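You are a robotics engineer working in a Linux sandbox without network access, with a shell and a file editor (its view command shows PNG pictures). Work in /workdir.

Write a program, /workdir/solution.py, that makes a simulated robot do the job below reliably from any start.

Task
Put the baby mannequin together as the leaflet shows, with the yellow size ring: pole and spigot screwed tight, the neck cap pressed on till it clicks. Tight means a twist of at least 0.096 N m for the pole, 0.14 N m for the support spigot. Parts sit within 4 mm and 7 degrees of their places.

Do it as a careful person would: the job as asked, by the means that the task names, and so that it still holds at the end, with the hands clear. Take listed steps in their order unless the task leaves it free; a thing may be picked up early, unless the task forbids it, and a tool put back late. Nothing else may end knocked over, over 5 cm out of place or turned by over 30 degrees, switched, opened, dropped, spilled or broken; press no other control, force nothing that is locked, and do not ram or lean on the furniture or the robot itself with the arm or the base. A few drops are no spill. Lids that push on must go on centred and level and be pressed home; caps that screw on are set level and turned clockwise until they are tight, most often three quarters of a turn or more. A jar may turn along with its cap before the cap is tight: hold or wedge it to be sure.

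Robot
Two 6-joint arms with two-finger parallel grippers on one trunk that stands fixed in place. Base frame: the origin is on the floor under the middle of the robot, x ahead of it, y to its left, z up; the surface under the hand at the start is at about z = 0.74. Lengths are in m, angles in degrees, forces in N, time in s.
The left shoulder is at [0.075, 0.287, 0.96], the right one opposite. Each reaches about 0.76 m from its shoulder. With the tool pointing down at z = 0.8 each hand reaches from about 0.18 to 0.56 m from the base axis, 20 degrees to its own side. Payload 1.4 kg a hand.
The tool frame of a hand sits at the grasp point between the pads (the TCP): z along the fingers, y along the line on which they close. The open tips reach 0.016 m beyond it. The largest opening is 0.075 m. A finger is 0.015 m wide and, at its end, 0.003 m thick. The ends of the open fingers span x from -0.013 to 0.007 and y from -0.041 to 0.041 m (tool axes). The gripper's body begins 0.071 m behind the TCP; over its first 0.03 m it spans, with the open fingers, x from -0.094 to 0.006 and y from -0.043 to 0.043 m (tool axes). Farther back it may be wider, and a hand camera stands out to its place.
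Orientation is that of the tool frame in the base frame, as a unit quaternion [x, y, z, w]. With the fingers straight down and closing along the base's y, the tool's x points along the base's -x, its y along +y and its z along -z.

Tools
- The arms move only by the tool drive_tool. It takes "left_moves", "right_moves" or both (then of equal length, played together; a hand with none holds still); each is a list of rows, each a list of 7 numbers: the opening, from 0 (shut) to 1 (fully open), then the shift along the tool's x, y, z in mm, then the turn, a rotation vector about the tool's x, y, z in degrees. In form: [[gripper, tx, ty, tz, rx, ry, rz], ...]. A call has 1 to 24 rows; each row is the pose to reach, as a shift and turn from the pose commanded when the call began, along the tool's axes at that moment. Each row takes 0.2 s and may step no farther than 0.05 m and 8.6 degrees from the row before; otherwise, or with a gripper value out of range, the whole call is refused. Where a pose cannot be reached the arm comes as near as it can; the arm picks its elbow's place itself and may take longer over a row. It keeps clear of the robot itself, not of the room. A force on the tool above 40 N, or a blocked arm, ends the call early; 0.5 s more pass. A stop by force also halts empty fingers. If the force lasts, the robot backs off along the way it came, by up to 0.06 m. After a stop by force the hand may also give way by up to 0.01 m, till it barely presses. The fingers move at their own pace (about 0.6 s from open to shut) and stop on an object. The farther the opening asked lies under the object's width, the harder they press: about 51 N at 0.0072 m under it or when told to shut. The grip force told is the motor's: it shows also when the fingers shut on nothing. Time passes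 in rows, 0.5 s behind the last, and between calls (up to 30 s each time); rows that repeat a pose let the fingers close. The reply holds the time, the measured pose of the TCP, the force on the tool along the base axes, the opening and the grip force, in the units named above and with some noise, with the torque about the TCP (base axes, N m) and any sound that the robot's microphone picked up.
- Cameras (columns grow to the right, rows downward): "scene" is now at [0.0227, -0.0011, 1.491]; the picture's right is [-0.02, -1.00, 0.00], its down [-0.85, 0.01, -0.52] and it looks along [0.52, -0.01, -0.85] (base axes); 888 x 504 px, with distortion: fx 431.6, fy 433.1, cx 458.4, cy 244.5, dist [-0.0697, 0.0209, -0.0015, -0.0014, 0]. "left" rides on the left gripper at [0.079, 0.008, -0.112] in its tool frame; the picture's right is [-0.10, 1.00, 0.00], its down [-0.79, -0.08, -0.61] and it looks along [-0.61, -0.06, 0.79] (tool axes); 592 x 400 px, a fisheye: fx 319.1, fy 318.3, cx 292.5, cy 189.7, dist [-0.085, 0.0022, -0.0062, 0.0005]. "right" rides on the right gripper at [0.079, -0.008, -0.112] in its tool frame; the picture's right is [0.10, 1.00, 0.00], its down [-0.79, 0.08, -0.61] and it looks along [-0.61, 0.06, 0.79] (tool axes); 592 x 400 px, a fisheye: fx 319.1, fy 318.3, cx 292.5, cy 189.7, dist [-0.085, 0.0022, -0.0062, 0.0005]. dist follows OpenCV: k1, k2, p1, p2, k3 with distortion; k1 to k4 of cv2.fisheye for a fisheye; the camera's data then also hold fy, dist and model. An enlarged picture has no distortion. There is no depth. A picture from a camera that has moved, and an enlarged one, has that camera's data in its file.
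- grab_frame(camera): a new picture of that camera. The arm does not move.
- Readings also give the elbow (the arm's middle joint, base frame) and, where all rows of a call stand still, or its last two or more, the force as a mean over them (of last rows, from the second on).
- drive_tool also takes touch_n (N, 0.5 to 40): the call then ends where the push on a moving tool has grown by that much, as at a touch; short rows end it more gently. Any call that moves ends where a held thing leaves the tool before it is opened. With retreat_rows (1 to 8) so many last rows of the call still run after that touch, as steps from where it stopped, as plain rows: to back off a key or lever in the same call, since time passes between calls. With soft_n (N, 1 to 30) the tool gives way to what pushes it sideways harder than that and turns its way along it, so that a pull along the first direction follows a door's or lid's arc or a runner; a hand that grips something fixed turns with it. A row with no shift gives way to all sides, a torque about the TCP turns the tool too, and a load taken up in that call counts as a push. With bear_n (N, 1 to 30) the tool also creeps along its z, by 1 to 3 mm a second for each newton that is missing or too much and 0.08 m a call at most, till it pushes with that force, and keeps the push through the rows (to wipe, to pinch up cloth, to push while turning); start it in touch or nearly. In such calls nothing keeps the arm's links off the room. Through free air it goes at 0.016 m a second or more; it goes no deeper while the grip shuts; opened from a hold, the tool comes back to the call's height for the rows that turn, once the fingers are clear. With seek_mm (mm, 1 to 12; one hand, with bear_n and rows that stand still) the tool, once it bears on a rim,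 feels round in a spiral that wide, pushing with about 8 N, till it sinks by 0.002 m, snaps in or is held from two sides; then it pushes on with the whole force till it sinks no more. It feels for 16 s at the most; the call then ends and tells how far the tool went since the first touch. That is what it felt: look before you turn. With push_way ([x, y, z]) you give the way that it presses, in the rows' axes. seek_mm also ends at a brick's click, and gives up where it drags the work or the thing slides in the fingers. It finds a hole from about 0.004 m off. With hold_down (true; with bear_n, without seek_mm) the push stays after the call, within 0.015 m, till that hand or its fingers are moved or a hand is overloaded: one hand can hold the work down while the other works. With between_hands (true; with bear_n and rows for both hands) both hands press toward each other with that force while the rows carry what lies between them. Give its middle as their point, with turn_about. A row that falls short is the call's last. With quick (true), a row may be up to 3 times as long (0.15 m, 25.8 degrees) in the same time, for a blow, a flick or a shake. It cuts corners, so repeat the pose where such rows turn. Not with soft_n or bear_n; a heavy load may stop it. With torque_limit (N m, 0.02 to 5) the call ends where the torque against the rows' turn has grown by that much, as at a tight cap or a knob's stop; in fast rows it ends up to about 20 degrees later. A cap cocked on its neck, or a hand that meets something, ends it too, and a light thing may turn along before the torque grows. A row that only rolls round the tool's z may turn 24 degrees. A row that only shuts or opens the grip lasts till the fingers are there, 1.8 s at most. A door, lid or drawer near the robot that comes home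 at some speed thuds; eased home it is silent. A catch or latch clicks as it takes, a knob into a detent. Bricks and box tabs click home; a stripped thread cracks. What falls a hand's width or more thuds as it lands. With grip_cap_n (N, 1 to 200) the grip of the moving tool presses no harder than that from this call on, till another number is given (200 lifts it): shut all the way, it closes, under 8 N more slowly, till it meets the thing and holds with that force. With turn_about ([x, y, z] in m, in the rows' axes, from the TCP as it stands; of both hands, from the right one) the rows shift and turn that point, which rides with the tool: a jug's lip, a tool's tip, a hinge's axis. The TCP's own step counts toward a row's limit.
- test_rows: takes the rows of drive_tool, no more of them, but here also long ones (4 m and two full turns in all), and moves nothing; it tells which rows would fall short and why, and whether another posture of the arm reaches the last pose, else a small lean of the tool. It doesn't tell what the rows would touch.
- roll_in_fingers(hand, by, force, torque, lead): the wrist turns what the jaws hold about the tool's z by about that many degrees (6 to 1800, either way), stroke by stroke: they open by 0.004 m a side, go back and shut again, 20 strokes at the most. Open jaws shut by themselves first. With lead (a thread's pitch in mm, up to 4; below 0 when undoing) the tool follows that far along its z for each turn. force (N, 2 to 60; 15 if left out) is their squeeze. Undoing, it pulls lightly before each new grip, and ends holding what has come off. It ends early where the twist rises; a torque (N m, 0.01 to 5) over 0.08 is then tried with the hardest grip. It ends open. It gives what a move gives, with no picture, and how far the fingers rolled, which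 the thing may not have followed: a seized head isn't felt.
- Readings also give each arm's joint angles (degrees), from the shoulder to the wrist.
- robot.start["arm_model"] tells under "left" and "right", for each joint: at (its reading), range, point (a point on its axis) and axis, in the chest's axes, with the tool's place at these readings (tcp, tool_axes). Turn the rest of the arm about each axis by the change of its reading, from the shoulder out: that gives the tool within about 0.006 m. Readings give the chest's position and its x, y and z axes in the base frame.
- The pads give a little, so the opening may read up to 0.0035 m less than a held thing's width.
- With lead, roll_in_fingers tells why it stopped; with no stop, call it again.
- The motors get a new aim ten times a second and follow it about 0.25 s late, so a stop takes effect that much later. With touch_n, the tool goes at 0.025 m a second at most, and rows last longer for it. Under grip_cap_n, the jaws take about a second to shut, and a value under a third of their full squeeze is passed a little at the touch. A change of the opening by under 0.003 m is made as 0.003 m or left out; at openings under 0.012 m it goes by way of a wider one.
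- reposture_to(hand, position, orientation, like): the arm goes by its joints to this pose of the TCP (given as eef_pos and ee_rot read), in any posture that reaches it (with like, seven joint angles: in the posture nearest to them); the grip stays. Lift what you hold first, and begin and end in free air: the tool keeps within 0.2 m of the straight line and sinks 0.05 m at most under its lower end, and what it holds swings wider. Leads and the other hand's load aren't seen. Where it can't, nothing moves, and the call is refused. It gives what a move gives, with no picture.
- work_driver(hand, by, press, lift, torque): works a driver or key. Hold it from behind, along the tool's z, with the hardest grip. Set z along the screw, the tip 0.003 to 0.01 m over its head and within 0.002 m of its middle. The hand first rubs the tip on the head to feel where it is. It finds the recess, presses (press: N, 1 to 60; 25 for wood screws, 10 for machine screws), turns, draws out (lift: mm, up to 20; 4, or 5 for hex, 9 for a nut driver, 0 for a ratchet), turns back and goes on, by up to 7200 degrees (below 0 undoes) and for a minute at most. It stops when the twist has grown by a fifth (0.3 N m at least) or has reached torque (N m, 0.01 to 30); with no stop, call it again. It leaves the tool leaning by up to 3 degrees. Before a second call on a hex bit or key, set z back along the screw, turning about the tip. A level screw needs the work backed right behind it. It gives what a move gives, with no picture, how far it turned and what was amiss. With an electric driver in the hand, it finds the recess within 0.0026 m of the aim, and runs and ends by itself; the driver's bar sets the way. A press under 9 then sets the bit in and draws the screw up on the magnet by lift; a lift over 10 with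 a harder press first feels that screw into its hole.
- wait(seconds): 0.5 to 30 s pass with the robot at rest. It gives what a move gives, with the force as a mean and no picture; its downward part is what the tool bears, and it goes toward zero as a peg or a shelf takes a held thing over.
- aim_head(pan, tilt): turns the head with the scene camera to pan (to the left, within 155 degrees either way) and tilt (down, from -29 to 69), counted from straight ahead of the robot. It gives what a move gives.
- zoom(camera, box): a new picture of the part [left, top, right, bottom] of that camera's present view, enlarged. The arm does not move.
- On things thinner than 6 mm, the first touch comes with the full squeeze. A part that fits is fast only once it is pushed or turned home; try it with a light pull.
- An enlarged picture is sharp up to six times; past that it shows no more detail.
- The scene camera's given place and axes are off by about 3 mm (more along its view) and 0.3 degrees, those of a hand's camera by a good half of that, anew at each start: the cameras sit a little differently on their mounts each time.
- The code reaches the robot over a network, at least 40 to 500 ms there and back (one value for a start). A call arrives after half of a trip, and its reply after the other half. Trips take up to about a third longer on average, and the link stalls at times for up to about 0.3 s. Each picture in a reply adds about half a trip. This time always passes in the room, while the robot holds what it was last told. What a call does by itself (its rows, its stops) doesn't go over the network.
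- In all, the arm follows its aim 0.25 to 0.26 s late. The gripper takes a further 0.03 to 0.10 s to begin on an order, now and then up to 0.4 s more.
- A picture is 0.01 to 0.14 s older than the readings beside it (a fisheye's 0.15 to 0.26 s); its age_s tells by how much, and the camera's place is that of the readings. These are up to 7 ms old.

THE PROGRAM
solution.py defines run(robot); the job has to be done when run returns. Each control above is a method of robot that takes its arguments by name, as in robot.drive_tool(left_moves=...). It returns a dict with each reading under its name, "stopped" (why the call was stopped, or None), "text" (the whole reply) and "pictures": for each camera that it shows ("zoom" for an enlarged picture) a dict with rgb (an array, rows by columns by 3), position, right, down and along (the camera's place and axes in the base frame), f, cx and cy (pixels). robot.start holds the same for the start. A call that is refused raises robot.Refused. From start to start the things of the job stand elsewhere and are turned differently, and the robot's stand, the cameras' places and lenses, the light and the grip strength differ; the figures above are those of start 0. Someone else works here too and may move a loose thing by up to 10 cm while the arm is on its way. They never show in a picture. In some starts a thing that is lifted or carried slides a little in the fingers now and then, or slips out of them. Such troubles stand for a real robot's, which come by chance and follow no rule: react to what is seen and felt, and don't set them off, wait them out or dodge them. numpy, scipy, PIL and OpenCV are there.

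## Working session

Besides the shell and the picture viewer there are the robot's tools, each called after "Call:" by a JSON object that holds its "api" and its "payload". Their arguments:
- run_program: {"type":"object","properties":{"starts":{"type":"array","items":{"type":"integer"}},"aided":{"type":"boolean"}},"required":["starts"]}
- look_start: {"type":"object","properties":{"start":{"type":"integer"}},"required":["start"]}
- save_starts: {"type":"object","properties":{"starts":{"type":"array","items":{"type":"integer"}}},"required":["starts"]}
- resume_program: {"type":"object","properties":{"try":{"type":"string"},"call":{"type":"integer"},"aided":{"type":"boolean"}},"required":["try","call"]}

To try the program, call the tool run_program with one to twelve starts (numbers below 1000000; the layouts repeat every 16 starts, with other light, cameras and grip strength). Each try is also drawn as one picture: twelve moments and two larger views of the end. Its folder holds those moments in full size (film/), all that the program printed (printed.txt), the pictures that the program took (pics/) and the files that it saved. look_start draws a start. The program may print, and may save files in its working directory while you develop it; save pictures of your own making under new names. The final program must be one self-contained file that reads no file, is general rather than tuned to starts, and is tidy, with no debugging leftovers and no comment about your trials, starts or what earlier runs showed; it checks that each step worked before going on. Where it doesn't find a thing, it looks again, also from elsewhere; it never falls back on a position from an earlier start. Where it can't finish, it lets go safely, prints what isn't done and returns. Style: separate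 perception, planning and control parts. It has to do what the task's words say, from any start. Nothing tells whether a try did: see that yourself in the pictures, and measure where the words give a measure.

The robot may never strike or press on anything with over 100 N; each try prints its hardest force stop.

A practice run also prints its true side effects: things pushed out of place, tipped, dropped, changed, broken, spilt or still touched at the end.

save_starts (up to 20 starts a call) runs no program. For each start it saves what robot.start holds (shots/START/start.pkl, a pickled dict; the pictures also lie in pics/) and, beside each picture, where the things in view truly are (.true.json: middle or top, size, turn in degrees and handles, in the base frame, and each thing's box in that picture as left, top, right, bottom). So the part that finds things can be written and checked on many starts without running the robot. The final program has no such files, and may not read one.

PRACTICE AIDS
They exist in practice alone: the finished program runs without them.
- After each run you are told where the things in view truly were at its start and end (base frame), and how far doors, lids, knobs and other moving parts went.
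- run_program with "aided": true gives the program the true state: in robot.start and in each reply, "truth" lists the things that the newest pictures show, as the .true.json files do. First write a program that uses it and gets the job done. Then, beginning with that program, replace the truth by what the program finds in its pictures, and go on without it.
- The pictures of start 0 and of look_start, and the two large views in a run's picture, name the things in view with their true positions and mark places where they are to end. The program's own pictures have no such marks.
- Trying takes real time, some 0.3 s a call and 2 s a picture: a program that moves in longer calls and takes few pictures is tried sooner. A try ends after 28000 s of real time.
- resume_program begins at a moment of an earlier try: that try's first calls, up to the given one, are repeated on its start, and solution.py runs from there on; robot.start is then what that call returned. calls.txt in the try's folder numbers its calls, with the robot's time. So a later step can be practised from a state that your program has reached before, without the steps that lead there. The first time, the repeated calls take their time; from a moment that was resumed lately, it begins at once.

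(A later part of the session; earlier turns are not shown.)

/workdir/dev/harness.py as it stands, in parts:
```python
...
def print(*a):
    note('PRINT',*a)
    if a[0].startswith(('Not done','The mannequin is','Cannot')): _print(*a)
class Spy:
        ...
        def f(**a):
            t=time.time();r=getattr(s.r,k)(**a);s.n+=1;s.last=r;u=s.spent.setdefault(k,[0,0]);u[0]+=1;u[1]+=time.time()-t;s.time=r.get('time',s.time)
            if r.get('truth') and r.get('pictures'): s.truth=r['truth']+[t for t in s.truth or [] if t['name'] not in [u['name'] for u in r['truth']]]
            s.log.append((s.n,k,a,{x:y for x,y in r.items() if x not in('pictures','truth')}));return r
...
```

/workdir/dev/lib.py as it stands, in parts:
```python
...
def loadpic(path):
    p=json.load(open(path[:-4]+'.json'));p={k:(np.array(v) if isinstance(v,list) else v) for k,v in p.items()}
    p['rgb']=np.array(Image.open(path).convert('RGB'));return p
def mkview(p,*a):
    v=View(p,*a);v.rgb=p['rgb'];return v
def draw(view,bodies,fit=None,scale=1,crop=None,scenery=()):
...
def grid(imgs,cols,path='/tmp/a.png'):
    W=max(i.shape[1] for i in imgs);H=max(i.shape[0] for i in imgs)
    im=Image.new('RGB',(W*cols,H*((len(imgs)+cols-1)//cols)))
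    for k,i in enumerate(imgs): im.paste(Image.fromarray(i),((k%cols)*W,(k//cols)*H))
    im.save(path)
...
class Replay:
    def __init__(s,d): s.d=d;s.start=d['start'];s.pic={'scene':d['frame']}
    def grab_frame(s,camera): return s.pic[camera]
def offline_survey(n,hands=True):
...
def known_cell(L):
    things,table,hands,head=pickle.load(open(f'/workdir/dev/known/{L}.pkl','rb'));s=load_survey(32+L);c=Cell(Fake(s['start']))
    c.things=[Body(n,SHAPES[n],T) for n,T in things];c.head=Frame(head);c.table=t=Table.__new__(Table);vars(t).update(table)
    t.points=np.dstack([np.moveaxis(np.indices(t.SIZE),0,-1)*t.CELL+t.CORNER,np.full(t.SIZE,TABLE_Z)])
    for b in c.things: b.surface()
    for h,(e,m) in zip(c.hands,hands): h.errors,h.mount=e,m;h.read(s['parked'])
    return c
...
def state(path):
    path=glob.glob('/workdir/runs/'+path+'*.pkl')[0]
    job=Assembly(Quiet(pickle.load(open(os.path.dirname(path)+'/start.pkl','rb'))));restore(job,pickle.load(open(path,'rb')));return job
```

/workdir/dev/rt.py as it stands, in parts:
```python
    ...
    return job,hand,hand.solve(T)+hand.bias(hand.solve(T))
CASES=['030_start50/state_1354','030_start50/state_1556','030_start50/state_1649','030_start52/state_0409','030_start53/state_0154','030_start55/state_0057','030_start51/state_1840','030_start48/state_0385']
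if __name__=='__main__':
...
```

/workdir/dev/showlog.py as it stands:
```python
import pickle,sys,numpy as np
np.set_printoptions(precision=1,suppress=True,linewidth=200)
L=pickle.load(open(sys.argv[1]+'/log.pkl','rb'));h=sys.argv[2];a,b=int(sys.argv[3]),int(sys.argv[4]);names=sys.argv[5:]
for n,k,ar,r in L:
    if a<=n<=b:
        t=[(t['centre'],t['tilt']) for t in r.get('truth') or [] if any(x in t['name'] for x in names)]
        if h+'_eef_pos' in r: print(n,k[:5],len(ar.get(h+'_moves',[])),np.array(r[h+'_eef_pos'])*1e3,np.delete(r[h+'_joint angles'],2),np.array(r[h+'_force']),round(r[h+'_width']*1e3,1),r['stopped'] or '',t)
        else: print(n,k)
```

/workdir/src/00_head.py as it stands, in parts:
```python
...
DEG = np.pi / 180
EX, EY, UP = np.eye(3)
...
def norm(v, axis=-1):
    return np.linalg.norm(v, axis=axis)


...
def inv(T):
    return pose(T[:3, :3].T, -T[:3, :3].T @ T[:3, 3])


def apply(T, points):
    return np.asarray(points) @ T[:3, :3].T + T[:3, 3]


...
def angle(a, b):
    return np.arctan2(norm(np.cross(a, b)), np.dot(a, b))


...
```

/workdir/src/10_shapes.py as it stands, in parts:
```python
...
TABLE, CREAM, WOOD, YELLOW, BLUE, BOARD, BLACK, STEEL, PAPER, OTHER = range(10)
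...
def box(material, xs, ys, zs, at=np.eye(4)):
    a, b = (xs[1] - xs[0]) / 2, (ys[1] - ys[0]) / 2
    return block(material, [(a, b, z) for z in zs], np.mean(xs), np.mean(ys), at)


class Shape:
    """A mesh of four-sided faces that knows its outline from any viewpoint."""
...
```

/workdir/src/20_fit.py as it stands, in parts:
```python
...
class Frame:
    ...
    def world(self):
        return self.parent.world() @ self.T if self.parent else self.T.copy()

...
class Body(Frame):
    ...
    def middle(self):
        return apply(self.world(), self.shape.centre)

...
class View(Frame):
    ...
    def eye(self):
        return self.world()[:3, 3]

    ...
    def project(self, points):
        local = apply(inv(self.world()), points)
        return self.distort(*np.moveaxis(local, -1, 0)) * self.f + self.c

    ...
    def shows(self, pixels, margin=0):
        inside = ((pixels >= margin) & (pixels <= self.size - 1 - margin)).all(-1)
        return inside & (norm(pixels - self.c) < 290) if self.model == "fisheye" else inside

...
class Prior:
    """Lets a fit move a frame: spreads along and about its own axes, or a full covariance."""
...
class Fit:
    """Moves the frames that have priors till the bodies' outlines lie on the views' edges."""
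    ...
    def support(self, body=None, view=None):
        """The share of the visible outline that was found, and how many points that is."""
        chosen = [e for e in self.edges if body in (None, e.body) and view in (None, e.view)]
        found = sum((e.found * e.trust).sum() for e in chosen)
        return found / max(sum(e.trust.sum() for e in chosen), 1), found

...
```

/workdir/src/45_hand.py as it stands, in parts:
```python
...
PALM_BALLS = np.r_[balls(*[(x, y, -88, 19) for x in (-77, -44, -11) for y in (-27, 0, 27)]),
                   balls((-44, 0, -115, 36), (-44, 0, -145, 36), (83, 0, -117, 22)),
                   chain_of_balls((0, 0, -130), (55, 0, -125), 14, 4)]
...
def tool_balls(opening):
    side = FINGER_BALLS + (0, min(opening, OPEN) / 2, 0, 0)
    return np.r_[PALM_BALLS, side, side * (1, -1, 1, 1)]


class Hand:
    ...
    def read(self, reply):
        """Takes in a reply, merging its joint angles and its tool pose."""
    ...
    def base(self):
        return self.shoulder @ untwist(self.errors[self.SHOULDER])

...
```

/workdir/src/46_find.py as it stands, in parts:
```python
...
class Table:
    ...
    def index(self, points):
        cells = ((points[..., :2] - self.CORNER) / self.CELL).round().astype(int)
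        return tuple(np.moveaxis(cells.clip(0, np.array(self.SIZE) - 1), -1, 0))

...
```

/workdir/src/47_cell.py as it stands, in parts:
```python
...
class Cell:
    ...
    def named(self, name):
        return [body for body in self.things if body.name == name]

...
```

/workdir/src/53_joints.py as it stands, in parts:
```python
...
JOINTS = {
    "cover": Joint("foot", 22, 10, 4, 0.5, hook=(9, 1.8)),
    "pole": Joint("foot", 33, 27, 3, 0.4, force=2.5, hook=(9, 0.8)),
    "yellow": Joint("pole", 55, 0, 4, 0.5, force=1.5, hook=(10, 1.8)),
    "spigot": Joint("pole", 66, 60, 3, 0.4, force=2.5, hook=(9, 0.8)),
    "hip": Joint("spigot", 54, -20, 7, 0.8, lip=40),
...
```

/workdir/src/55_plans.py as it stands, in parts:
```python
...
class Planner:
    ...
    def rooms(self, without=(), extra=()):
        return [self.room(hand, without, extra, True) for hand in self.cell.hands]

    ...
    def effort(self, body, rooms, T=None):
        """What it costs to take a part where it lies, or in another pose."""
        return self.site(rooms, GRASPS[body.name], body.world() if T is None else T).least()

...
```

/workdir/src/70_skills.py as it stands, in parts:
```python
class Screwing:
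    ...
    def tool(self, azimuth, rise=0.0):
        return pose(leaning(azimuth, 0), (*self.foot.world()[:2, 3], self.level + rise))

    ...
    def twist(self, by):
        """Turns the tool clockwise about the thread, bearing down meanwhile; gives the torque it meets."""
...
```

```bash
cd /workdir && ls runs/030_start51/ | grep -E "^1[67][0-9][0-9]_" | tr '\n' ' '; ls runs/030_start51/film | head -3; python dev/showlog.py runs/030_start51 right 1675 1735 | grep drive | cut -c1-140
```

```text
1601_.jpg 1602_arm.jpg 1605_arm.jpg 1615_arm.jpg 1618_arm.jpg 1623_arm.jpg 1627_arm.jpg 1638_arm.jpg 1643_arm_foot.jpg 1647_arm_foot.jpg 1655_arm_foot.jpg 1665_arm_foot.jpg 1669_arm.jpg 1679_neck.jpg 1682_neck.jpg 1689_neck.jpg 1689_neck_wide.jpg 1699_neck.jpg 1699_neck_wide.jpg 1712_neck.jpg 1712_neck_wide.jpg 1716_neck.jpg 1719_neck.jpg 1728_neck.jpg 1728_neck_wide.jpg 1738_blue.jpg 1738_blue_wide.jpg 1738_cap.jpg 1738_cap_wide.jpg 1738_holder.jpg 1738_holder_wide.jpg 1751_blue.jpg 1751_blue_wide.jpg 1751_cap.jpg 1751_cap_wide.jpg 1751_holder.jpg 1751_holder_wide.jpg 1755_neck.jpg 1758_neck.jpg 1772_neck.jpg 1772_neck_wide.jpg 1782_neck.jpg 1782_neck_wide.jpg 1795_neck.jpg 1795_neck_wide.jpg 1799_neck.jpg 00_0s.png
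01_181s.png
02_431s.png
1676 drive 24 [652.8 -67.1 819.1] [ 21.7  60.7  59.8  16.9  79.1 -52.2] [-5.6 -2.9  0.5] 0.0  []
1677 drive 5 [641.7  12.4 804.1] [ 28.4  65.6  56.3  11.7  78.2 -56.9] [ 0.2 -0.5  0.3] 0.0  []
1680 drive 7 [658.6  21.1 784.7] [ 28.6  74.6  42.8  16.5  79.1 -56.8] [-4.2 -2.9  0.5] 0.0  []
1683 drive 6 [664.3  31.1 774.4] [ 29.2  81.2  31.4  21.3  79.4 -56.5] [ 1.8  0.2 -0.1] 0.0  []
1684 drive 2 [665.   30.7 771.9] [ 29.1  81.4  31.7  20.7  79.4 -56.6] [ 1.6 -0.3 -0.2] 0.0  []
1685 drive 11 [672.4  -3.5 758.9] [ 25.7  79.   39.2  16.8  76.6 -59.2] [ 3.   1.2 -1.3] 0.0  []
1686 drive 12 [684.5 -42.5 758.2] [ 21.7  77.   43.4  15.2  74.  -62.2] [ 5.5  2.  -1. ] 0.0  []
1687 drive 7 [672.7 -51.2 782.5] [ 21.3  69.6  52.4  14.4  73.5 -62.9] [ 4.3  1.6 -1.5] 0.0  []
1690 drive 0 [672.6 -51.2 782.4] [ 21.3  69.5  52.5  14.4  73.5 -62.9] [ 3.9  3.2 -0.4] 0.0  []
1691 drive 2 [672.  -50.6 781.9] [ 21.3  69.6  52.5  14.4  73.5 -62.9] [ 1.5  1.5 -0.7] 0.0  []
1692 drive 8 [647.8 -73.6 804.1] [ 20.   59.3  67.   11.5  72.7 -64.1] [4.6 1.6 0.3] 0.0  []
1693 drive 24 [ 179.2 -526.5 1004. ] [-62.1   3.4  95.2  78.3  90.2  -0.3] [ 1.3 -1.4  2.5] 0.0  []
1694 drive 3 [ 179.7 -524.8 1003.5] [-62.    3.5  95.2  78.6  90.    0. ] [-0.4  0.9  0.7] 0.0  []
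1713 drive 24 [ 729.8 -110.3  835.5] [ 11.   66.9  67.2 -21.1  84.6  78.3] [-5.5 -0.1  2. ] 0.0  []
1714 drive 7 [734.2 -74.7 841.8] [ 11.5  75.4  60.6 -35.   74.2  78.8] [-0.5 -0.9  6. ] 0.0  []
1717 drive 11 [745.5 -50.9 807.8] [ 13.3  85.1  43.8 -23.4  75.   79.8] [0.4 1.1 1.8] 0.0  []
1720 drive 8 [748.  -53.5 764.4] [ 13.   94.8  30.  -14.5  74.9  81. ] [-0.3  0.5 -0.7] 0.0  []
1721 drive 4 [748.1 -55.7 759.3] [ 13.   95.2  29.7 -14.   75.6  81. ] [-4.2 -0.1  0.7] 0.0  []
1722 drive 4 [752.3 -58.5 767.1] [ 12.7  95.   29.2 -14.5  75.6  81.2] [ 3.2  1.3 -0.9] 0.0  []
1723 drive 4 [749.3 -56.9 762.2] [ 12.8  95.1  29.5 -14.1  75.2  80.9] [ 0.4  0.6 -0.1] 0.0  []
1724 drive 15 [716.7 -38.8 759.5] [ 15.3  84.4  53.1 -26.7  77.5  81.6] [-0.6 -0.4  0.5] 0.0  []
1725 drive 11 [683.8 -19.4 759.4] [ 18.3  78.1  67.3 -34.5  80.3  82.8] [ 0.5  0.9 -0.6] 0.0  []
1726 drive 7 [667.9 -27.7 784.8] [ 17.8  70.5  77.5 -37.   79.5  82.7] [ 0.8  1.  -0.7] 0.0  []
1729 drive 0 [667.8 -27.7 785.1] [ 17.8  70.4  77.5 -37.   79.5  82.6] [-0.1  0.2 -1.1] 0.0  []
1730 drive 2 [667.4 -26.9 785. ] [ 17.9  70.5  77.5 -37.   79.5  82.7] [-0.7  0.2 -0.2] 0.0  []
1731 drive 8 [634.5 -45.4 802.8] [ 17.1  61.9  92.9 -44.4  79.1  82.3] [ 2.   2.  -0.3] 0.0  []
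1732 drive 24 [ 252.7 -504.5  958.8] [-50.6   5.  103.6  64.4  86.1  10.3] [  0.   -1.2 -11.7] 0.0  []
1733 drive 6 [ 190.4 -542.7  990.2] [-62.3   4.6  96.7  72.5  89.1  -0.4] [ 0.1 -0.2 -9.2] 0.0  []
```

View /workdir/runs/030_start51/1728_neck_wide.jpg

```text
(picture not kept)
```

```bash
cd /workdir && cat dev/dry.py; ls dev dev/known | tr '\n' ' '
```

```text
exec(open('/workdir/dev/lib.py').read())
def dry(c):
    p=Planner(c);N=lambda n:c.named(n)[0];out=[]
    def bring(b,goals,rise=.04,stops=True,depth=0):
        for k in range(7):
            o=p.hindrance(b) if depth<2 else None
            if o:
                out.append(f'[aside {o.name}');ok=aside(o,b.middle(),depth+1);out.append(']')
                if ok: continue
            pl=p.plan(b,goals,rise,stops)
            if pl.goal is None:
                d=p.nudge(b)
                if d is None: out.append(f'***FAIL src {p.effort(b,p.rooms([b])):.1f}');return False
                out.append(f'nudge {d.hand.name[0]} {d.move[:2]} t{np.degrees(np.arccos(-d.tool[2,2])):.0f}');b.T=shift(d.move-unit(d.move)*.006)@b.T;continue
            out.append(f'{pl.cost:.1f}'+''.join(m.hand.name[0].upper() for m in pl.holds)+('' if pl.final else ','));b.T=pl.goal
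            if pl.final: return True
        out.append('***LOOP')
    def aside(b,away,depth=0):
        rooms=p.later_rooms(b);places=p.free_places(b,6,away);good=[T for T in places if p.effort(b,rooms,T)<2.5]
        ok=bring(b,good or places,.04,False,depth);out.append(f'{len(good)}/{len(places)} {b.middle()[:2]}');return ok
    f=N('foot');T=p.foot_place(f)
    if T is not None: out.append(f'foot {T[:2,3]}');bring(f,[T],.04,False)
    out.append(f'r{[round(float(norm((f.T-h.base())[:2,3])),2) for h in c.hands]}')
    for n in ('cover','pole','yellow','spigot','hip','waist','chest','arm','arm','neck','cap'):
        t=time.time()
        if n=='hip':
            for b in [b for b in c.things if b.name in ORDER[5:]]:
                e=p.effort(b,p.later_rooms(b))
                if e>p.HARD and p.effort(b,p.rooms([b]))<e-2: out.append(f'[early {b.name}');aside(b,None);out.append(']')
        bs=[b for b in c.named(n) if b.parent is None];j=JOINTS[n];host=N(j.host)
        if not bs: out.append(f'| {n} missing');continue
        b=bs[0];goals=[x for x in seats(n,host) if not any(o.parent and np.allclose(o.world(),x) for o in c.named(n))]
        out.append('| '+n);ok=bring(b,goals,j.travel+(.075 if n=='hip' else .02))
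        b.T=min(goals,key=lambda x:norm(twist(inv(x)@b.T)));b.join(host)
        if n in('pole','spigot'):
            b.T=shift(-UP*.005)@b.T;h,a,z=p.strokes(b,apply(b.world(),(0,0,.04)));out.append(f's{h.name[0]}{(a-z)/DEG:.0f}')
        if time.time()-t>8: out.append(f'({time.time()-t:.0f}s)')
    return ' '.join(out)
if __name__=='__main__':
    for L in map(int,sys.argv[1:]): print(L,dry(known_cell(L)),flush=True)
dev: arms010.pkl build.sh cams009.pkl chain.py dry.py errfit.py harness.py kin0.py known lib.py lint.py loc010.pkl lying010.pkl mkknown.py mont.py params.json params_bak.json rt.py sagstat.py shapefit.py show.sh showlog.py world010.py  dev/known: 0.pkl 1.pkl 10.pkl 11.pkl 12.pkl 13.pkl 14.pkl 15.pkl 2.pkl 3.pkl 4.pkl 5.pkl 6.pkl 7.pkl 8.pkl 9.pkl 
```

```bash
cd /workdir && export OMP_NUM_THREADS=1 OPENBLAS_NUM_THREADS=1; (python dev/dry.py 0 1 2 3 4 5 6 7 > /tmp/d0.txt 2>&1 & python dev/dry.py 8 9 10 11 12 13 14 15 > /tmp/d1.txt 2>&1; wait); cat /tmp/d0.txt /tmp/d1.txt | sed -E 's/ +/ /g; s/\[ /[/g; s/ \]/]/g'
```

```text
0 foot [0.388 -0.012] 0.1R r[0.45, 0.43] | cover 2.3R | pole 0.6R sr235 | yellow 1.0R | spigot 5.5R, 0.1L sr235 | hip 0.6L | waist 0.6L | chest 1.2L | arm 1.3L | arm 9.2RLR | neck 1.4R | cap 1.5R
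1 r[0.4, 0.55] | cover 2.3L | pole 7.1R, 0.0R sl235 | yellow [aside arm 0.1R 277/277 [0.41 -0.41]] 2.2R (9s) | spigot 3.2R sl235 [early waist 0.3L 58/66 [0.34 0.48]] | hip 0.4L | waist 0.3L | chest 1.0L | arm 5.9LR | arm 3.9RL | neck 1.5L | cap 5.0R, 1.4L
2 foot [0.472 0.127] 0.1L r[0.43, 0.59] | cover 2.4L | pole 0.4L sl230 | yellow 1.3L | spigot 2.7R sl230 | hip 0.4L | waist 0.5L | chest 1.2L | arm 7.8RLR | arm 4.6RL | neck 5.0R, 1.4L | cap 5.6R, 1.5L
3 r[0.44, 0.64] | cover 2.2L | pole 0.4R sl235 | yellow 1.5L | spigot 1.8L sl235 | hip 0.4L | waist 0.4L | chest 1.2L | arm 3.1LR | arm 5.8RL | neck 8.5R, 1.5L | cap 1.6L
4 foot [0.441 0.138] 0.1L r[0.43, 0.58] | cover nudge l [-0.102 0.027] t63 3.6L | pole 5.7L, 0.3L sl235 | yellow 1.0L | spigot 1.8L sl235 | hip 0.4L | waist 0.4L | chest 1.1L | arm 3.7LR | arm 8.8RL | neck 5.3R, 1.5L | cap 5.1R, 1.6L
5 foot [0.463 0.122] 0.1L r[0.43, 0.57] | cover 2.3L | pole 1.0L sl235 | yellow 2.2L | spigot 6.2R, 0.1R sl235 | hip 0.4L | waist 0.4L | chest 1.5L | arm 3.4RL | arm 0.4R | neck 6.9R, 1.7L | cap 5.3R, 1.7L
6 foot [0.396 0.164] 0.1L r[0.36, 0.58] | cover 2.6L | pole 2.6R sl235 | yellow 1.9L | spigot 3.0L sl235 | hip 0.3L | waist 0.4L | chest 0.9L | arm 3.7RL | arm nudge r [-0.02 0.073] t63 7.8RL (10s) | neck 2.5L | cap 4.8R, 1.3L
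7 foot [0.482 0.126] 0.3L r[0.46, 0.59] | cover 3.1R | pole 2.8L sl235 | yellow nudge r [-0.033 -0.033] t70 2.4R | spigot 1.2L sl85 [early arm 2.9R 221/230 [0.54 -0.39]] | hip 0.5L (14s) | waist 0.6L | chest 1.3L | arm 4.9RL | arm 5.2RL | neck 5.1R, 1.6L | cap 5.3R, 1.7L
8 foot [0.427 0.057] 0.2L r[0.43, 0.51] | cover nudge l [-0.066 0.038] t63 3.9L | pole 0.2L sl235 | yellow 1.3R | spigot 4.6R sl235 | hip 0.4L | waist 0.6L | chest 1.1L | arm 0.1R | arm missing | neck 3.0R | cap 2.4R
9 foot [0.467 0.174] 0.3L r[0.43, 0.62] | cover 4.5L | pole 6.3R, 0.1L sl235 | yellow 1.0L | spigot 0.4L sl235 | hip 0.4L | waist 4.2L, 0.4L | chest 1.1L | arm 0.4R | arm 9.4R, 5.5L | neck 1.6L | cap 5.1R, 1.5L
10 foot [0.41 0.092] 0.1L r[0.41, 0.52] | cover 2.8L | pole 1.8R sl230 | yellow 2.8R | spigot 5.0R, 0.2R sl230 | hip 0.4L | waist 1.0L | chest 1.1L | arm 5.6RL | arm 10.0RL | neck 5.9R, 2.4L | cap 3.1R
11 r[0.43, 0.46] | cover 2.4R | pole 3.3R sl235 | yellow 1.1R | spigot 0.2R sl235 | hip 0.5L | waist 1.1L | chest 1.1L | arm 7.1RL | arm 14.8R, 10.2L, 4.7L (11s) | neck 1.6R | cap 1.6R
12 foot [0.485 0.18] 0.1L r[0.43, 0.63] | cover 2.3L | pole [aside arm 0.4R 141/142 [0.39 -0.36]] 0.9R sl230 (12s) | yellow 1.4L | spigot 0.6L sl230 | hip 0.3L | waist 4.1L, 0.4L | chest 1.1L | arm 6.8RL | arm 8.8RL | neck 1.5L | cap 5.2R, 1.5L
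13 foot [0.474 0.161] 0.3L r[0.43, 0.62] | cover 2.3L | pole 0.5L sl195 | yellow 1.7L | spigot 5.0R, 0.2L sl230 | hip 0.4L | waist 0.8L | chest 1.3L | arm 7.3R, 0.4R | arm 7.2RL | neck 1.5L | cap 5.2R, 1.6L
14 r[0.42, 0.61] | cover 3.2R | pole 0.5R sl235 | yellow 1.9R | spigot [aside arm 0.1L 210/210 [0.36 0.35]] [aside arm 1.9R 202/202 [0.43 -0.36]] nudge l [0.023 -0.04] t55 8.1R, 0.1R sl235 (137s) | hip 0.3L | waist 1.5L | chest 1.0L | arm 2.5L | arm 7.2RL | neck 1.4L | cap 3.1L
15 foot [0.39 -0.017] 0.2L r[0.47, 0.43] | cover 4.1R | pole 2.9R sr235 | yellow 1.0R | spigot 0.2R sr235 | hip 0.6L | waist 0.8L | chest 1.3L | arm 7.2RLR | arm 11.0L, 0.7L | neck 1.4R | cap 1.5R
```

```bash
cd /workdir && cat > /tmp/far.py <<'E'
exec(open('/workdir/dev/lib.py').read())
for L in range(16):
    c=known_cell(L);p=Planner(c);s=''
    for b in c.things:
        if b.name not in JOINTS: continue
        r=[norm((b.middle()-h.base()[:3,3])[:2]) for h in c.hands]
        e=p.effort(b,p.rooms([b]))
        if min(r)>.62 or e>3: s+=f' | {b.name} {(b.middle()[:2]*1e3).astype(int)} r{min(r)*1e3:.0f} e{e:.1f}/{p.effort(b,p.rooms(c.things)):.1f}'
    print(L,s)
E
python /tmp/far.py
```

```text
0 
1  | yellow [ 695 -100] r650 einf/0.6
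2 
3  | neck [687 -15] r687 einf/1.8
4  | cover [735  43] r735 einf/inf | spigot [694 106] r676 e2.4/0.3
5  | yellow [686  89] r649 e0.8/0.6 | neck [ 712 -108] r664 e1.3/0.6
6  | yellow [668 143] r630 e0.7/0.4 | arm [ 687 -122] r664 einf/0.5
7  | yellow [ 742 -135] r695 einf/inf | arm [642  23] r647 e0.4/0.3
8  | cover [736   7] r726 einf/inf | spigot [ 679 -132] r634 e1.1/1.1
9  | cover [679  82] r660 e0.9/0.8
10  | arm [698 -17] r682 e2.0/0.6
11  | waist [647   7] r653 e0.5/0.4
12  | pole [ 510 -196] r456 einf/0.2
13  | arm [708  41] r693 e0.7/0.7 | arm [ 696 -309] r635 e0.2/0.2
14  | waist [698 129] r656 e0.7/0.7 | spigot [670 -46] r663 einf/2.9 | arm [ 684 -186] r637 e1.3/0.4
15  | cover [ 699 -169] r648 e0.9/0.5
```

```bash
cd /workdir && cat > /tmp/m.py <<'E'
from PIL import Image,ImageDraw
import glob
ims=[]
for L in (3,4,6,7,8,14):
    im=Image.open(f'/workdir/shots/{L}/pics/000_scene.png' if glob.glob(f'/workdir/shots/{L}/pics/000_scene.png') else glob.glob(f'/workdir/shots/{L}/pics/*scene.png')[0]).convert('RGB').crop((200,60,680,360)).resize((640,400),Image.LANCZOS);ImageDraw.Draw(im).text((5,5),str(L),fill='red');ims.append(im)
o=Image.new('RGB',(1920,800))
for i,im in enumerate(ims): o.paste(im,((i%3)*640,(i//3)*400))
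o.save('/tmp/a.png')
E
python /tmp/m.py
```

```text
(no output)
```

View /tmp/a.png

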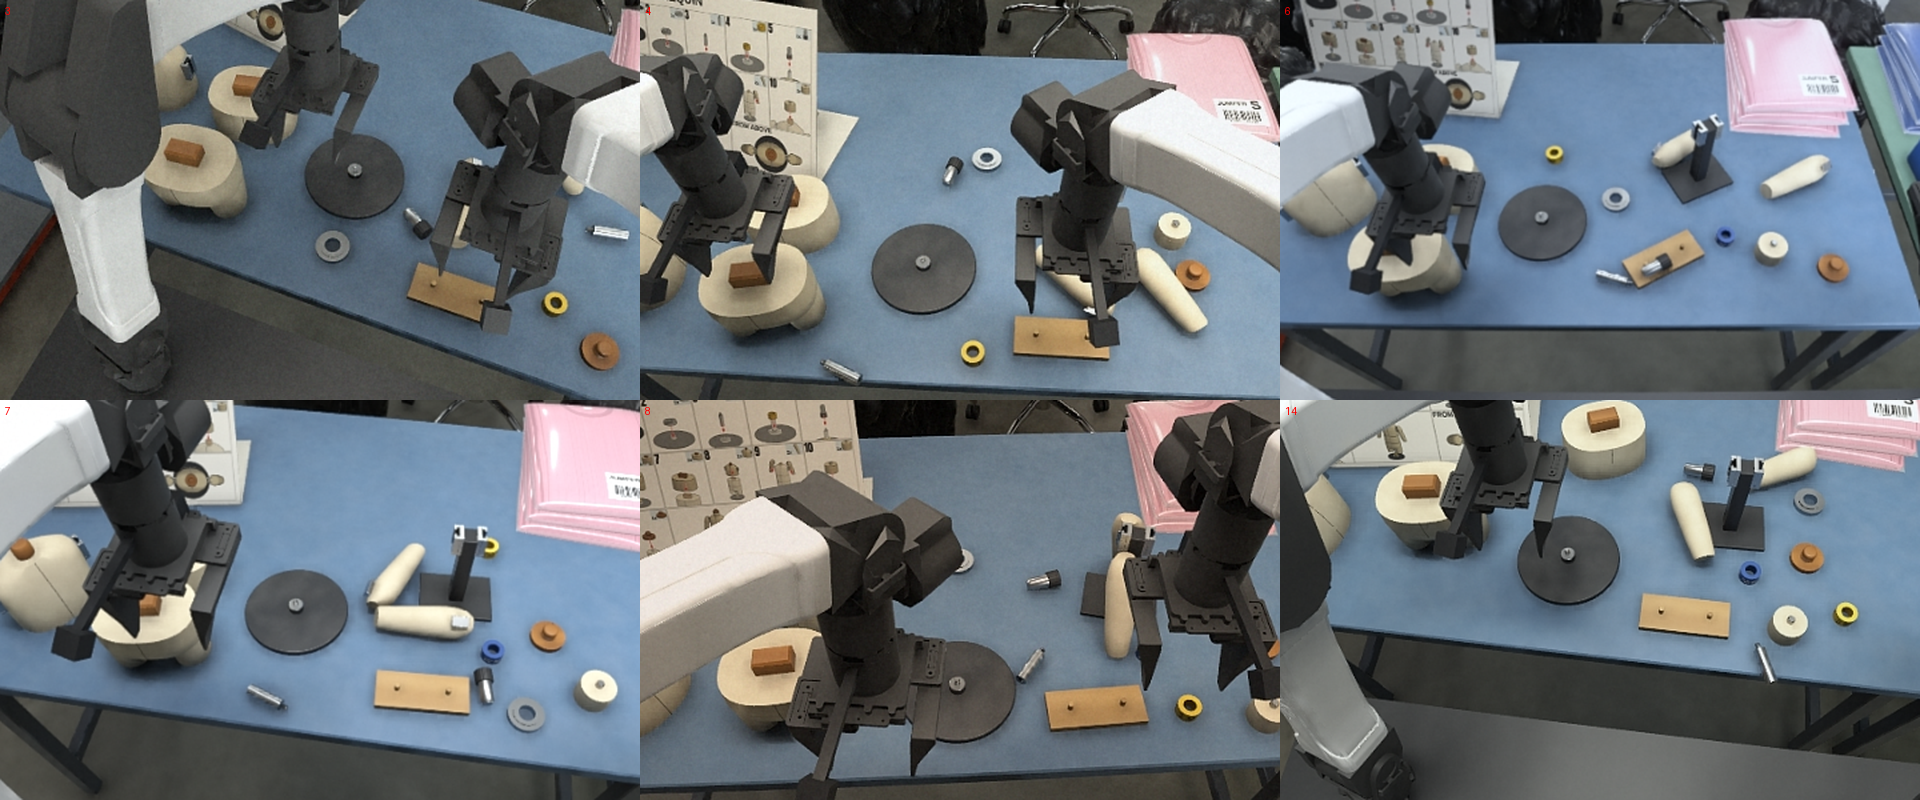

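```bash
cd /workdir && ls runs/030_start51/pics | wc -l; ls runs/030_start51/pics | sed -n '1,6p'; ls runs/030_start51/pics | grep -E "^(172|168)" | tr '\n' ' '; ls runs/030_start49/pics | grep -E "^102" | tr '\n' ' '; head -3 runs/030_start51/calls.txt | cut -c1-200
```

```text
1704
000_left.json
000_left.png
000_right.json
000_right.png
000_scene.json
000_scene.png
1681_right.json 1681_right.png 1682_left.json 1682_left.png 1683_zoom.json 1683_zoom.png 1685_right.json 1685_right.png 1686_left.json 1686_left.png 1687_zoom.json 1687_zoom.png 168_zoom.json 168_zoom.png 1723_left.json 1723_left.png 1724_zoom.json 1724_zoom.png 1725_zoom.json 1725_zoom.png 1728_left.json 1728_left.png 1729_zoom.json 1729_zoom.png 1028_left.json 1028_left.png 1029_zoom.json 1029_zoom.png 1 3.8 s drive_tool
2 8.4 s drive_tool
3 9.8 s aim_head
```

```bash
cd /workdir && cat > /tmp/cam.py <<'E'
exec(open('/workdir/dev/lib.py').read())
# pictures are numbered by their own count: map call number -> file
def picfile(run,n):
    L=pickle.load(open(f'/workdir/runs/{run}/log.pkl','rb'));calls=[x[0] for x in L if x[1] in('grab_frame','zoom')]
    files=sorted([f for f in glob.glob(f'/workdir/runs/{run}/pics/*.png') if not os.path.basename(f).startswith('000_')],key=lambda f:int(os.path.basename(f).split('_')[0]))
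    return files[calls.index(n)]
if __name__=='__main__':
  imgs=[];data=[]
  for run,n in (('030_start51',1728),('030_start51',1689),('030_start49',1026),('030_start50',234),('030_start49',1381),('030_start51',1772),('030_start54',384)):
    job=state(f'{run}/state_{n:04d}');c=job.cell;f=picfile(run,n);v=mkview(loadpic(f),np.eye(4),c.head)
    for h in c.hands:
        p=v.project(apply(h.tool.T,(.085,0,-.12)))
        if v.shows(p,20):
            im=cv2.getRectSubPix(draw(v,[h.camera]),(400,400),tuple(map(float,p)));imgs.append(im);print(run,n,h.name,f,p)
  grid(imgs,4)
E
python /tmp/cam.py
```

```text
030_start51 1728 right /workdir/runs/030_start51/pics/1788_zoom.png [479.013 459.654]
030_start51 1689 right /workdir/runs/030_start51/pics/1749_zoom.png [792.104 346.914]
030_start49 1026 left /workdir/runs/030_start49/pics/1079_zoom.png [164.552  94.765]
030_start50 234 left /workdir/runs/030_start50/pics/263_zoom.png [258.597 442.038]
030_start51 1772 right /workdir/runs/030_start51/pics/1832_zoom.png [451.594 462.857]
030_start54 384 right /workdir/runs/030_start54/pics/420_zoom.png [612.58  382.609]
```

View /tmp/a.png

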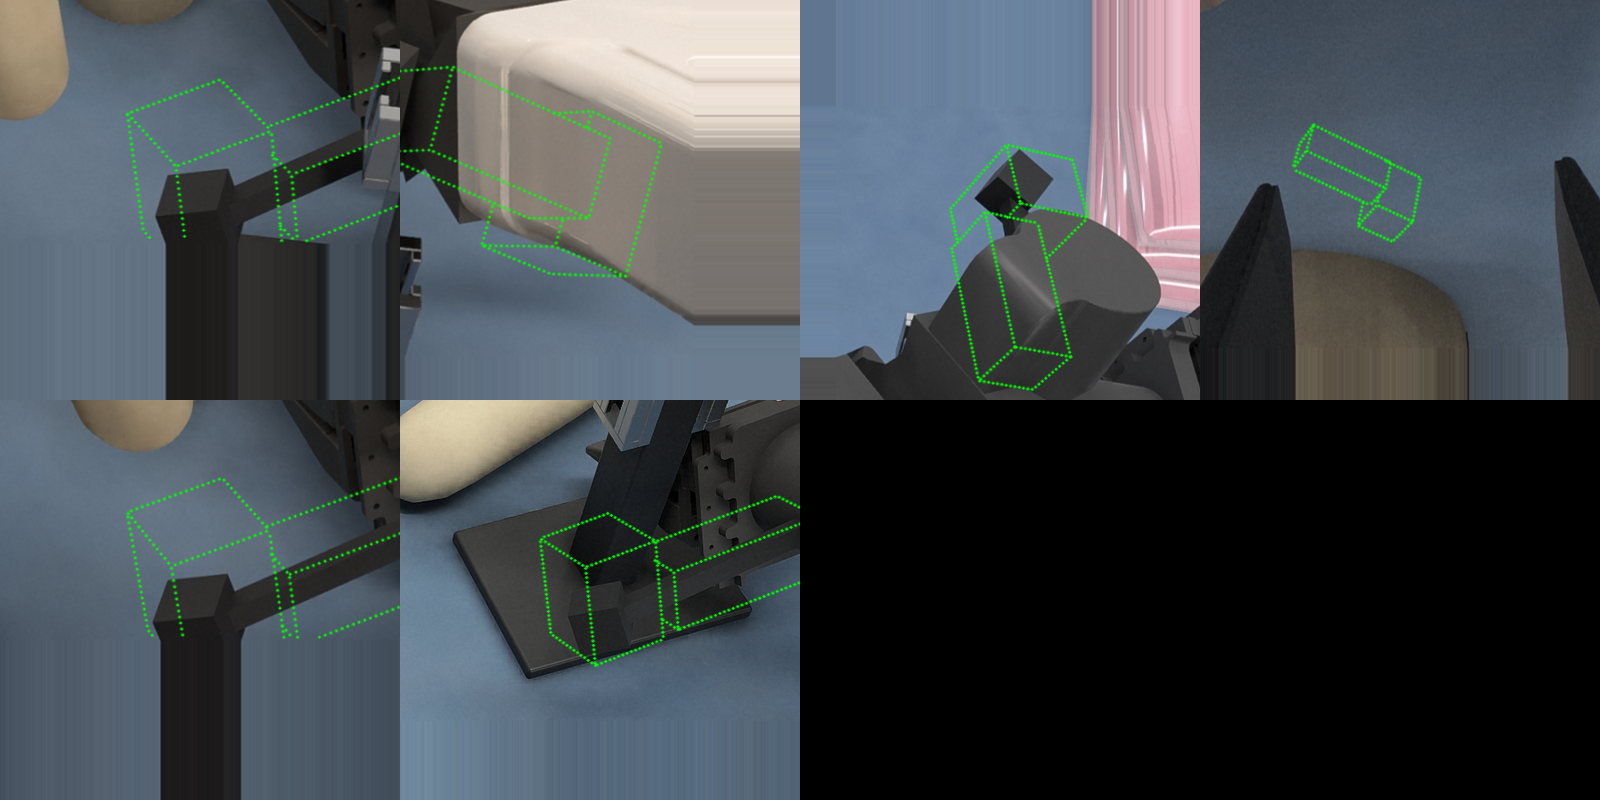

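```bash
cd /workdir && cat > /tmp/cam2.py <<'E'
exec(open('/tmp/cam.py').read().split("if __name__")[0])
imgs=[]
for run,n,hn in (('030_start51',1728,1),('030_start49',1026,0),('030_start51',1772,1),('030_start54',384,1)):
    job=state(f'{run}/state_{n:04d}');c=job.cell;f=picfile(run,n);v=mkview(loadpic(f),np.eye(4),c.head);h=c.hands[hn]
    cube=Body('c',Shape(box(BLACK,(-12,12),(-12,12),(-20,0))),h.mount,h.tool)
    B=np.r_[PALM_BALLS,tool_balls(h.width)]
    fit=Fit([v],[cube],[Prior(cube,np.r_[[4e-3]*3,[.01]*3])],(),8e-3,200);print(twist(inv(h.mount)@cube.T)*1e3,fit.support(),apply(cube.T,cube.shape.centre)*1e3)
    p=v.project(apply(h.tool.T,(.05,0,-.12)));im=draw(v,[cube],None,2)
    for b in PALM_BALLS:
        P=apply(h.tool.T,b[:3]);cv2.circle(im,tuple(int(x*2) for x in v.project(P)),int(2*b[3]*v.f[0]/apply(inv(v.world()),P)[2]),(255,255,0),1)
    imgs.append(cv2.getRectSubPix(im,(900,600),tuple(map(float,p*2))))
grid(imgs,2)
E
python /tmp/cam2.py
```

```text
[  0.365   0.837  -1.356  16.64   17.902 -22.616] (np.float64(0.3972870640547271), np.float64(34.56397457276125)) [  84.499   -8.043 -120.523]
[  2.6     5.019  -1.37   -4.978  -0.334 -12.748] (np.float64(0.5899805683229703), np.float64(48.378406602483565)) [  80.817   10.657 -122.395]
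[-0.374 -2.157 -3.425  6.129 12.858 -8.166] (np.float64(0.3582319462704536), np.float64(29.375019594177196)) [  88.131   -9.098 -120.265]
[ -1.821   0.537  -1.195   8.334   3.349 -22.077] (np.float64(0.27758359485599593), np.float64(25.537690726751627)) [  84.565  -10.332 -121.17 ]
```

View /tmp/a.png

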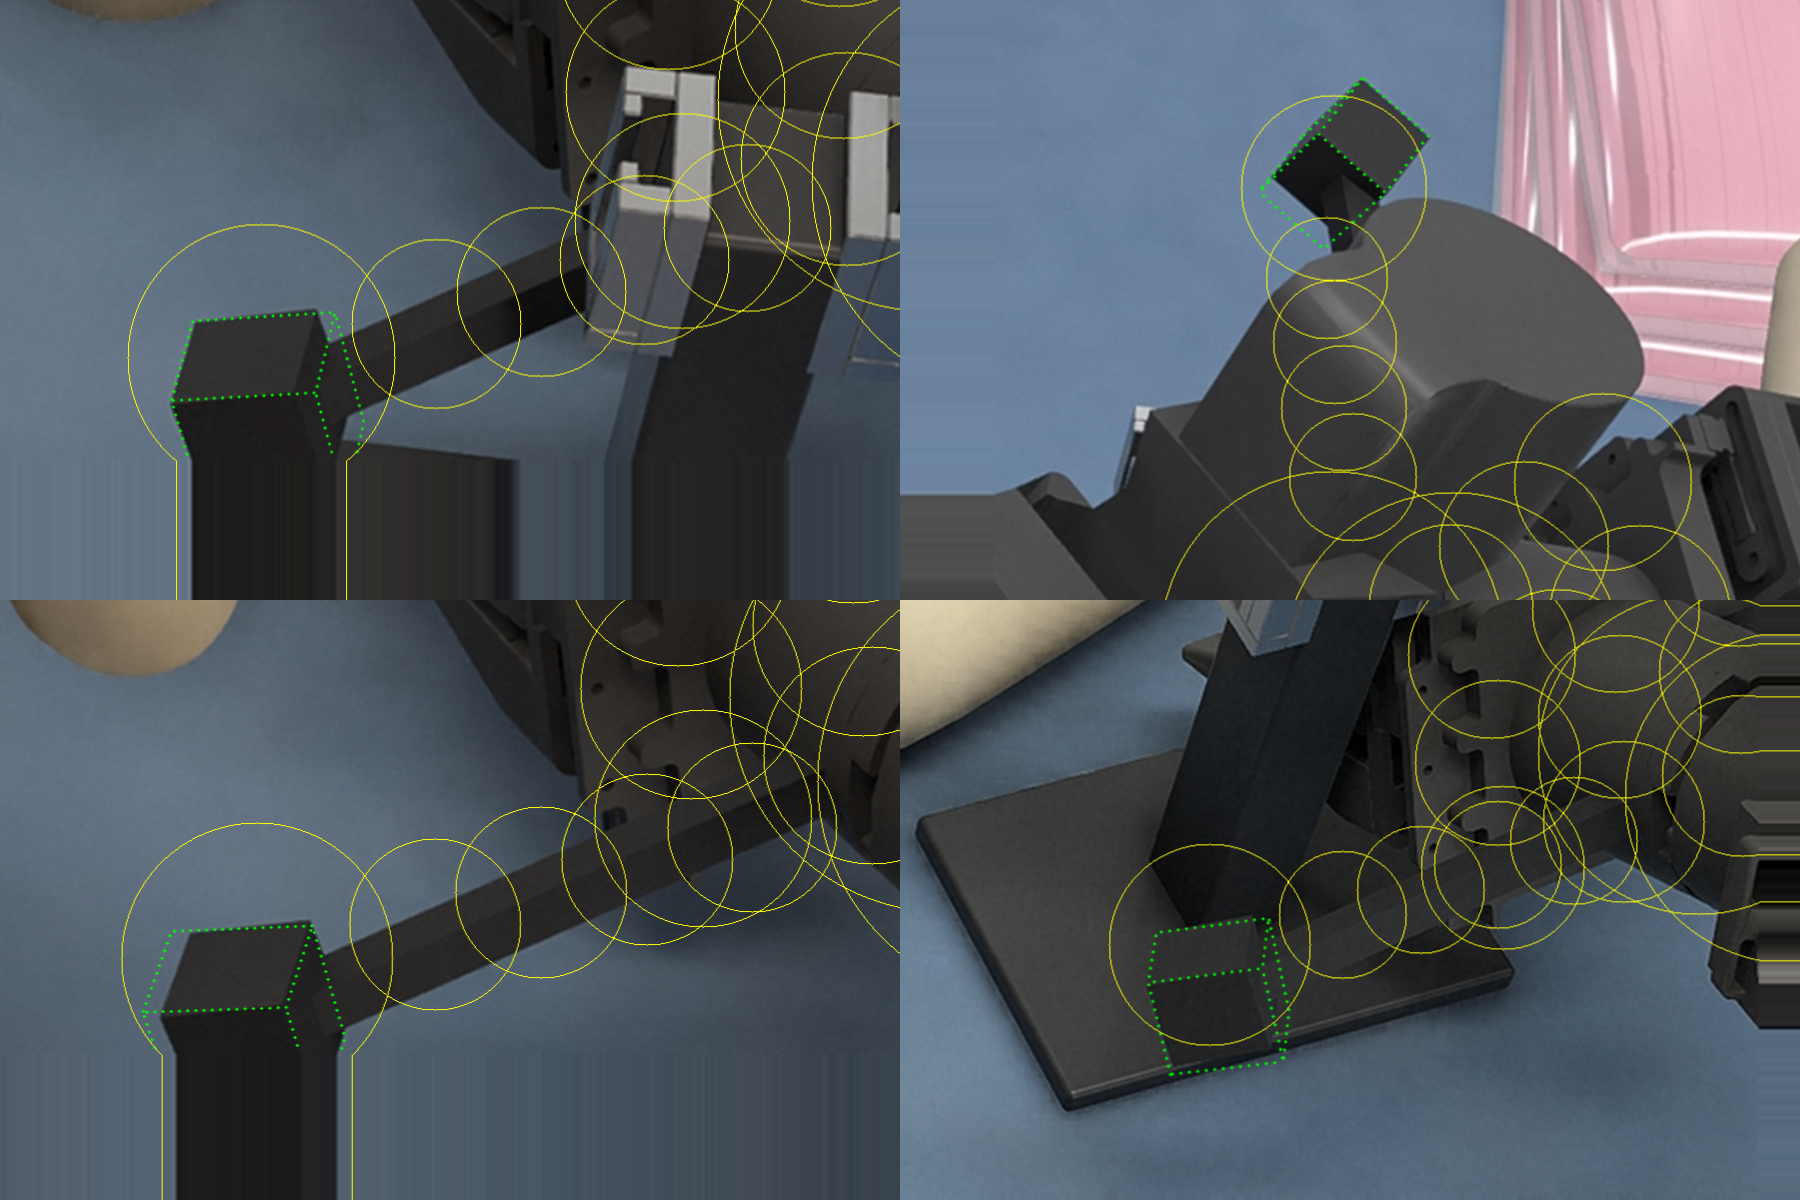

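```bash
cd /workdir && cat > /tmp/c3.py <<'E'
exec(open('/workdir/dev/lib.py').read())
cube=Shape(box(BLACK,(-11,11),(-11,11),(-21,-1)))
for run,st,hn,calls in (('030_start51',454,1,(401,425,450)),('030_start51',574,1,(533,549,573)),('030_start51',299,1,(139,182)),('030_start50',209,0,range(150,209))):
    job=state(f'{run}/state_{st:04d}');c=job.cell;h=c.hands[hn];foot=c.named('foot')[0]
    for n,k,a,r in pickle.load(open(f'/workdir/runs/{run}/log.pkl','rb')):
        if n in calls and h.name+'_force' in r and (len(calls)<9 or r[h.name+'_force'][2]>9):
            h.read(r);P=apply(h.tool.T@h.mount,cube.corners);i=P[:,2].argmin()
            print(run,n,'cube low',round(P[i,2]*1e3,1),'dist from foot axis',round(norm((P[i]-foot.T[:3,3])[:2])*1e3),'tilt',round(angle(h.tool.T[:3,2],-UP)/DEG),h.force)
E
python /tmp/c3.py
```

```text
030_start51 401 cube low 741.5 dist from foot axis 159 tilt 76 [-2.8 -2.7  4.8]
030_start51 425 cube low 739.9 dist from foot axis 155 tilt 80 [-4.  -5.1 10. ]
030_start51 450 cube low 740.1 dist from foot axis 155 tilt 80 [-2.9 -4.3 10.3]
030_start51 533 cube low 740.3 dist from foot axis 161 tilt 69 [-3.9 -3.9 12. ]
030_start51 549 cube low 739.8 dist from foot axis 161 tilt 70 [-3.3 -4.8 13.5]
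030_start51 573 cube low 739.7 dist from foot axis 165 tilt 69 [-3.2 -3.9 12.5]
030_start51 139 cube low 769.8 dist from foot axis 183 tilt 65 [-0.1 -0.6 -0.5]
030_start51 182 cube low 768.4 dist from foot axis 185 tilt 64 [ 0.   0.1 -0.1]
030_start50 165 cube low 740.1 dist from foot axis 157 tilt 77 [-1.1  0.3  9.1]
030_start50 166 cube low 739.5 dist from foot axis 157 tilt 77 [-3.3  0.9 11.8]
030_start50 167 cube low 740.3 dist from foot axis 155 tilt 79 [-8.   5.5 16. ]
030_start50 182 cube low 739.5 dist from foot axis 157 tilt 78 [-2.2  1.  10. ]
030_start50 183 cube low 739.4 dist from foot axis 157 tilt 78 [-2.6  2.2 12.3]
030_start50 184 cube low 739.2 dist from foot axis 158 tilt 78 [-2.8  0.5 11.8]
030_start50 185 cube low 740.4 dist from foot axis 157 tilt 79 [-6.9  4.7 14.8]
030_start50 204 cube low 739.3 dist from foot axis 157 tilt 78 [-2.3  0.7 11. ]
030_start50 205 cube low 739.0 dist from foot axis 157 tilt 78 [-3.2  1.3 12.1]
030_start50 206 cube low 738.9 dist from foot axis 157 tilt 78 [-4.3  1.8 13.4]
030_start50 207 cube low 740.3 dist from foot axis 155 tilt 79 [-7.   4.1 14. ]
```

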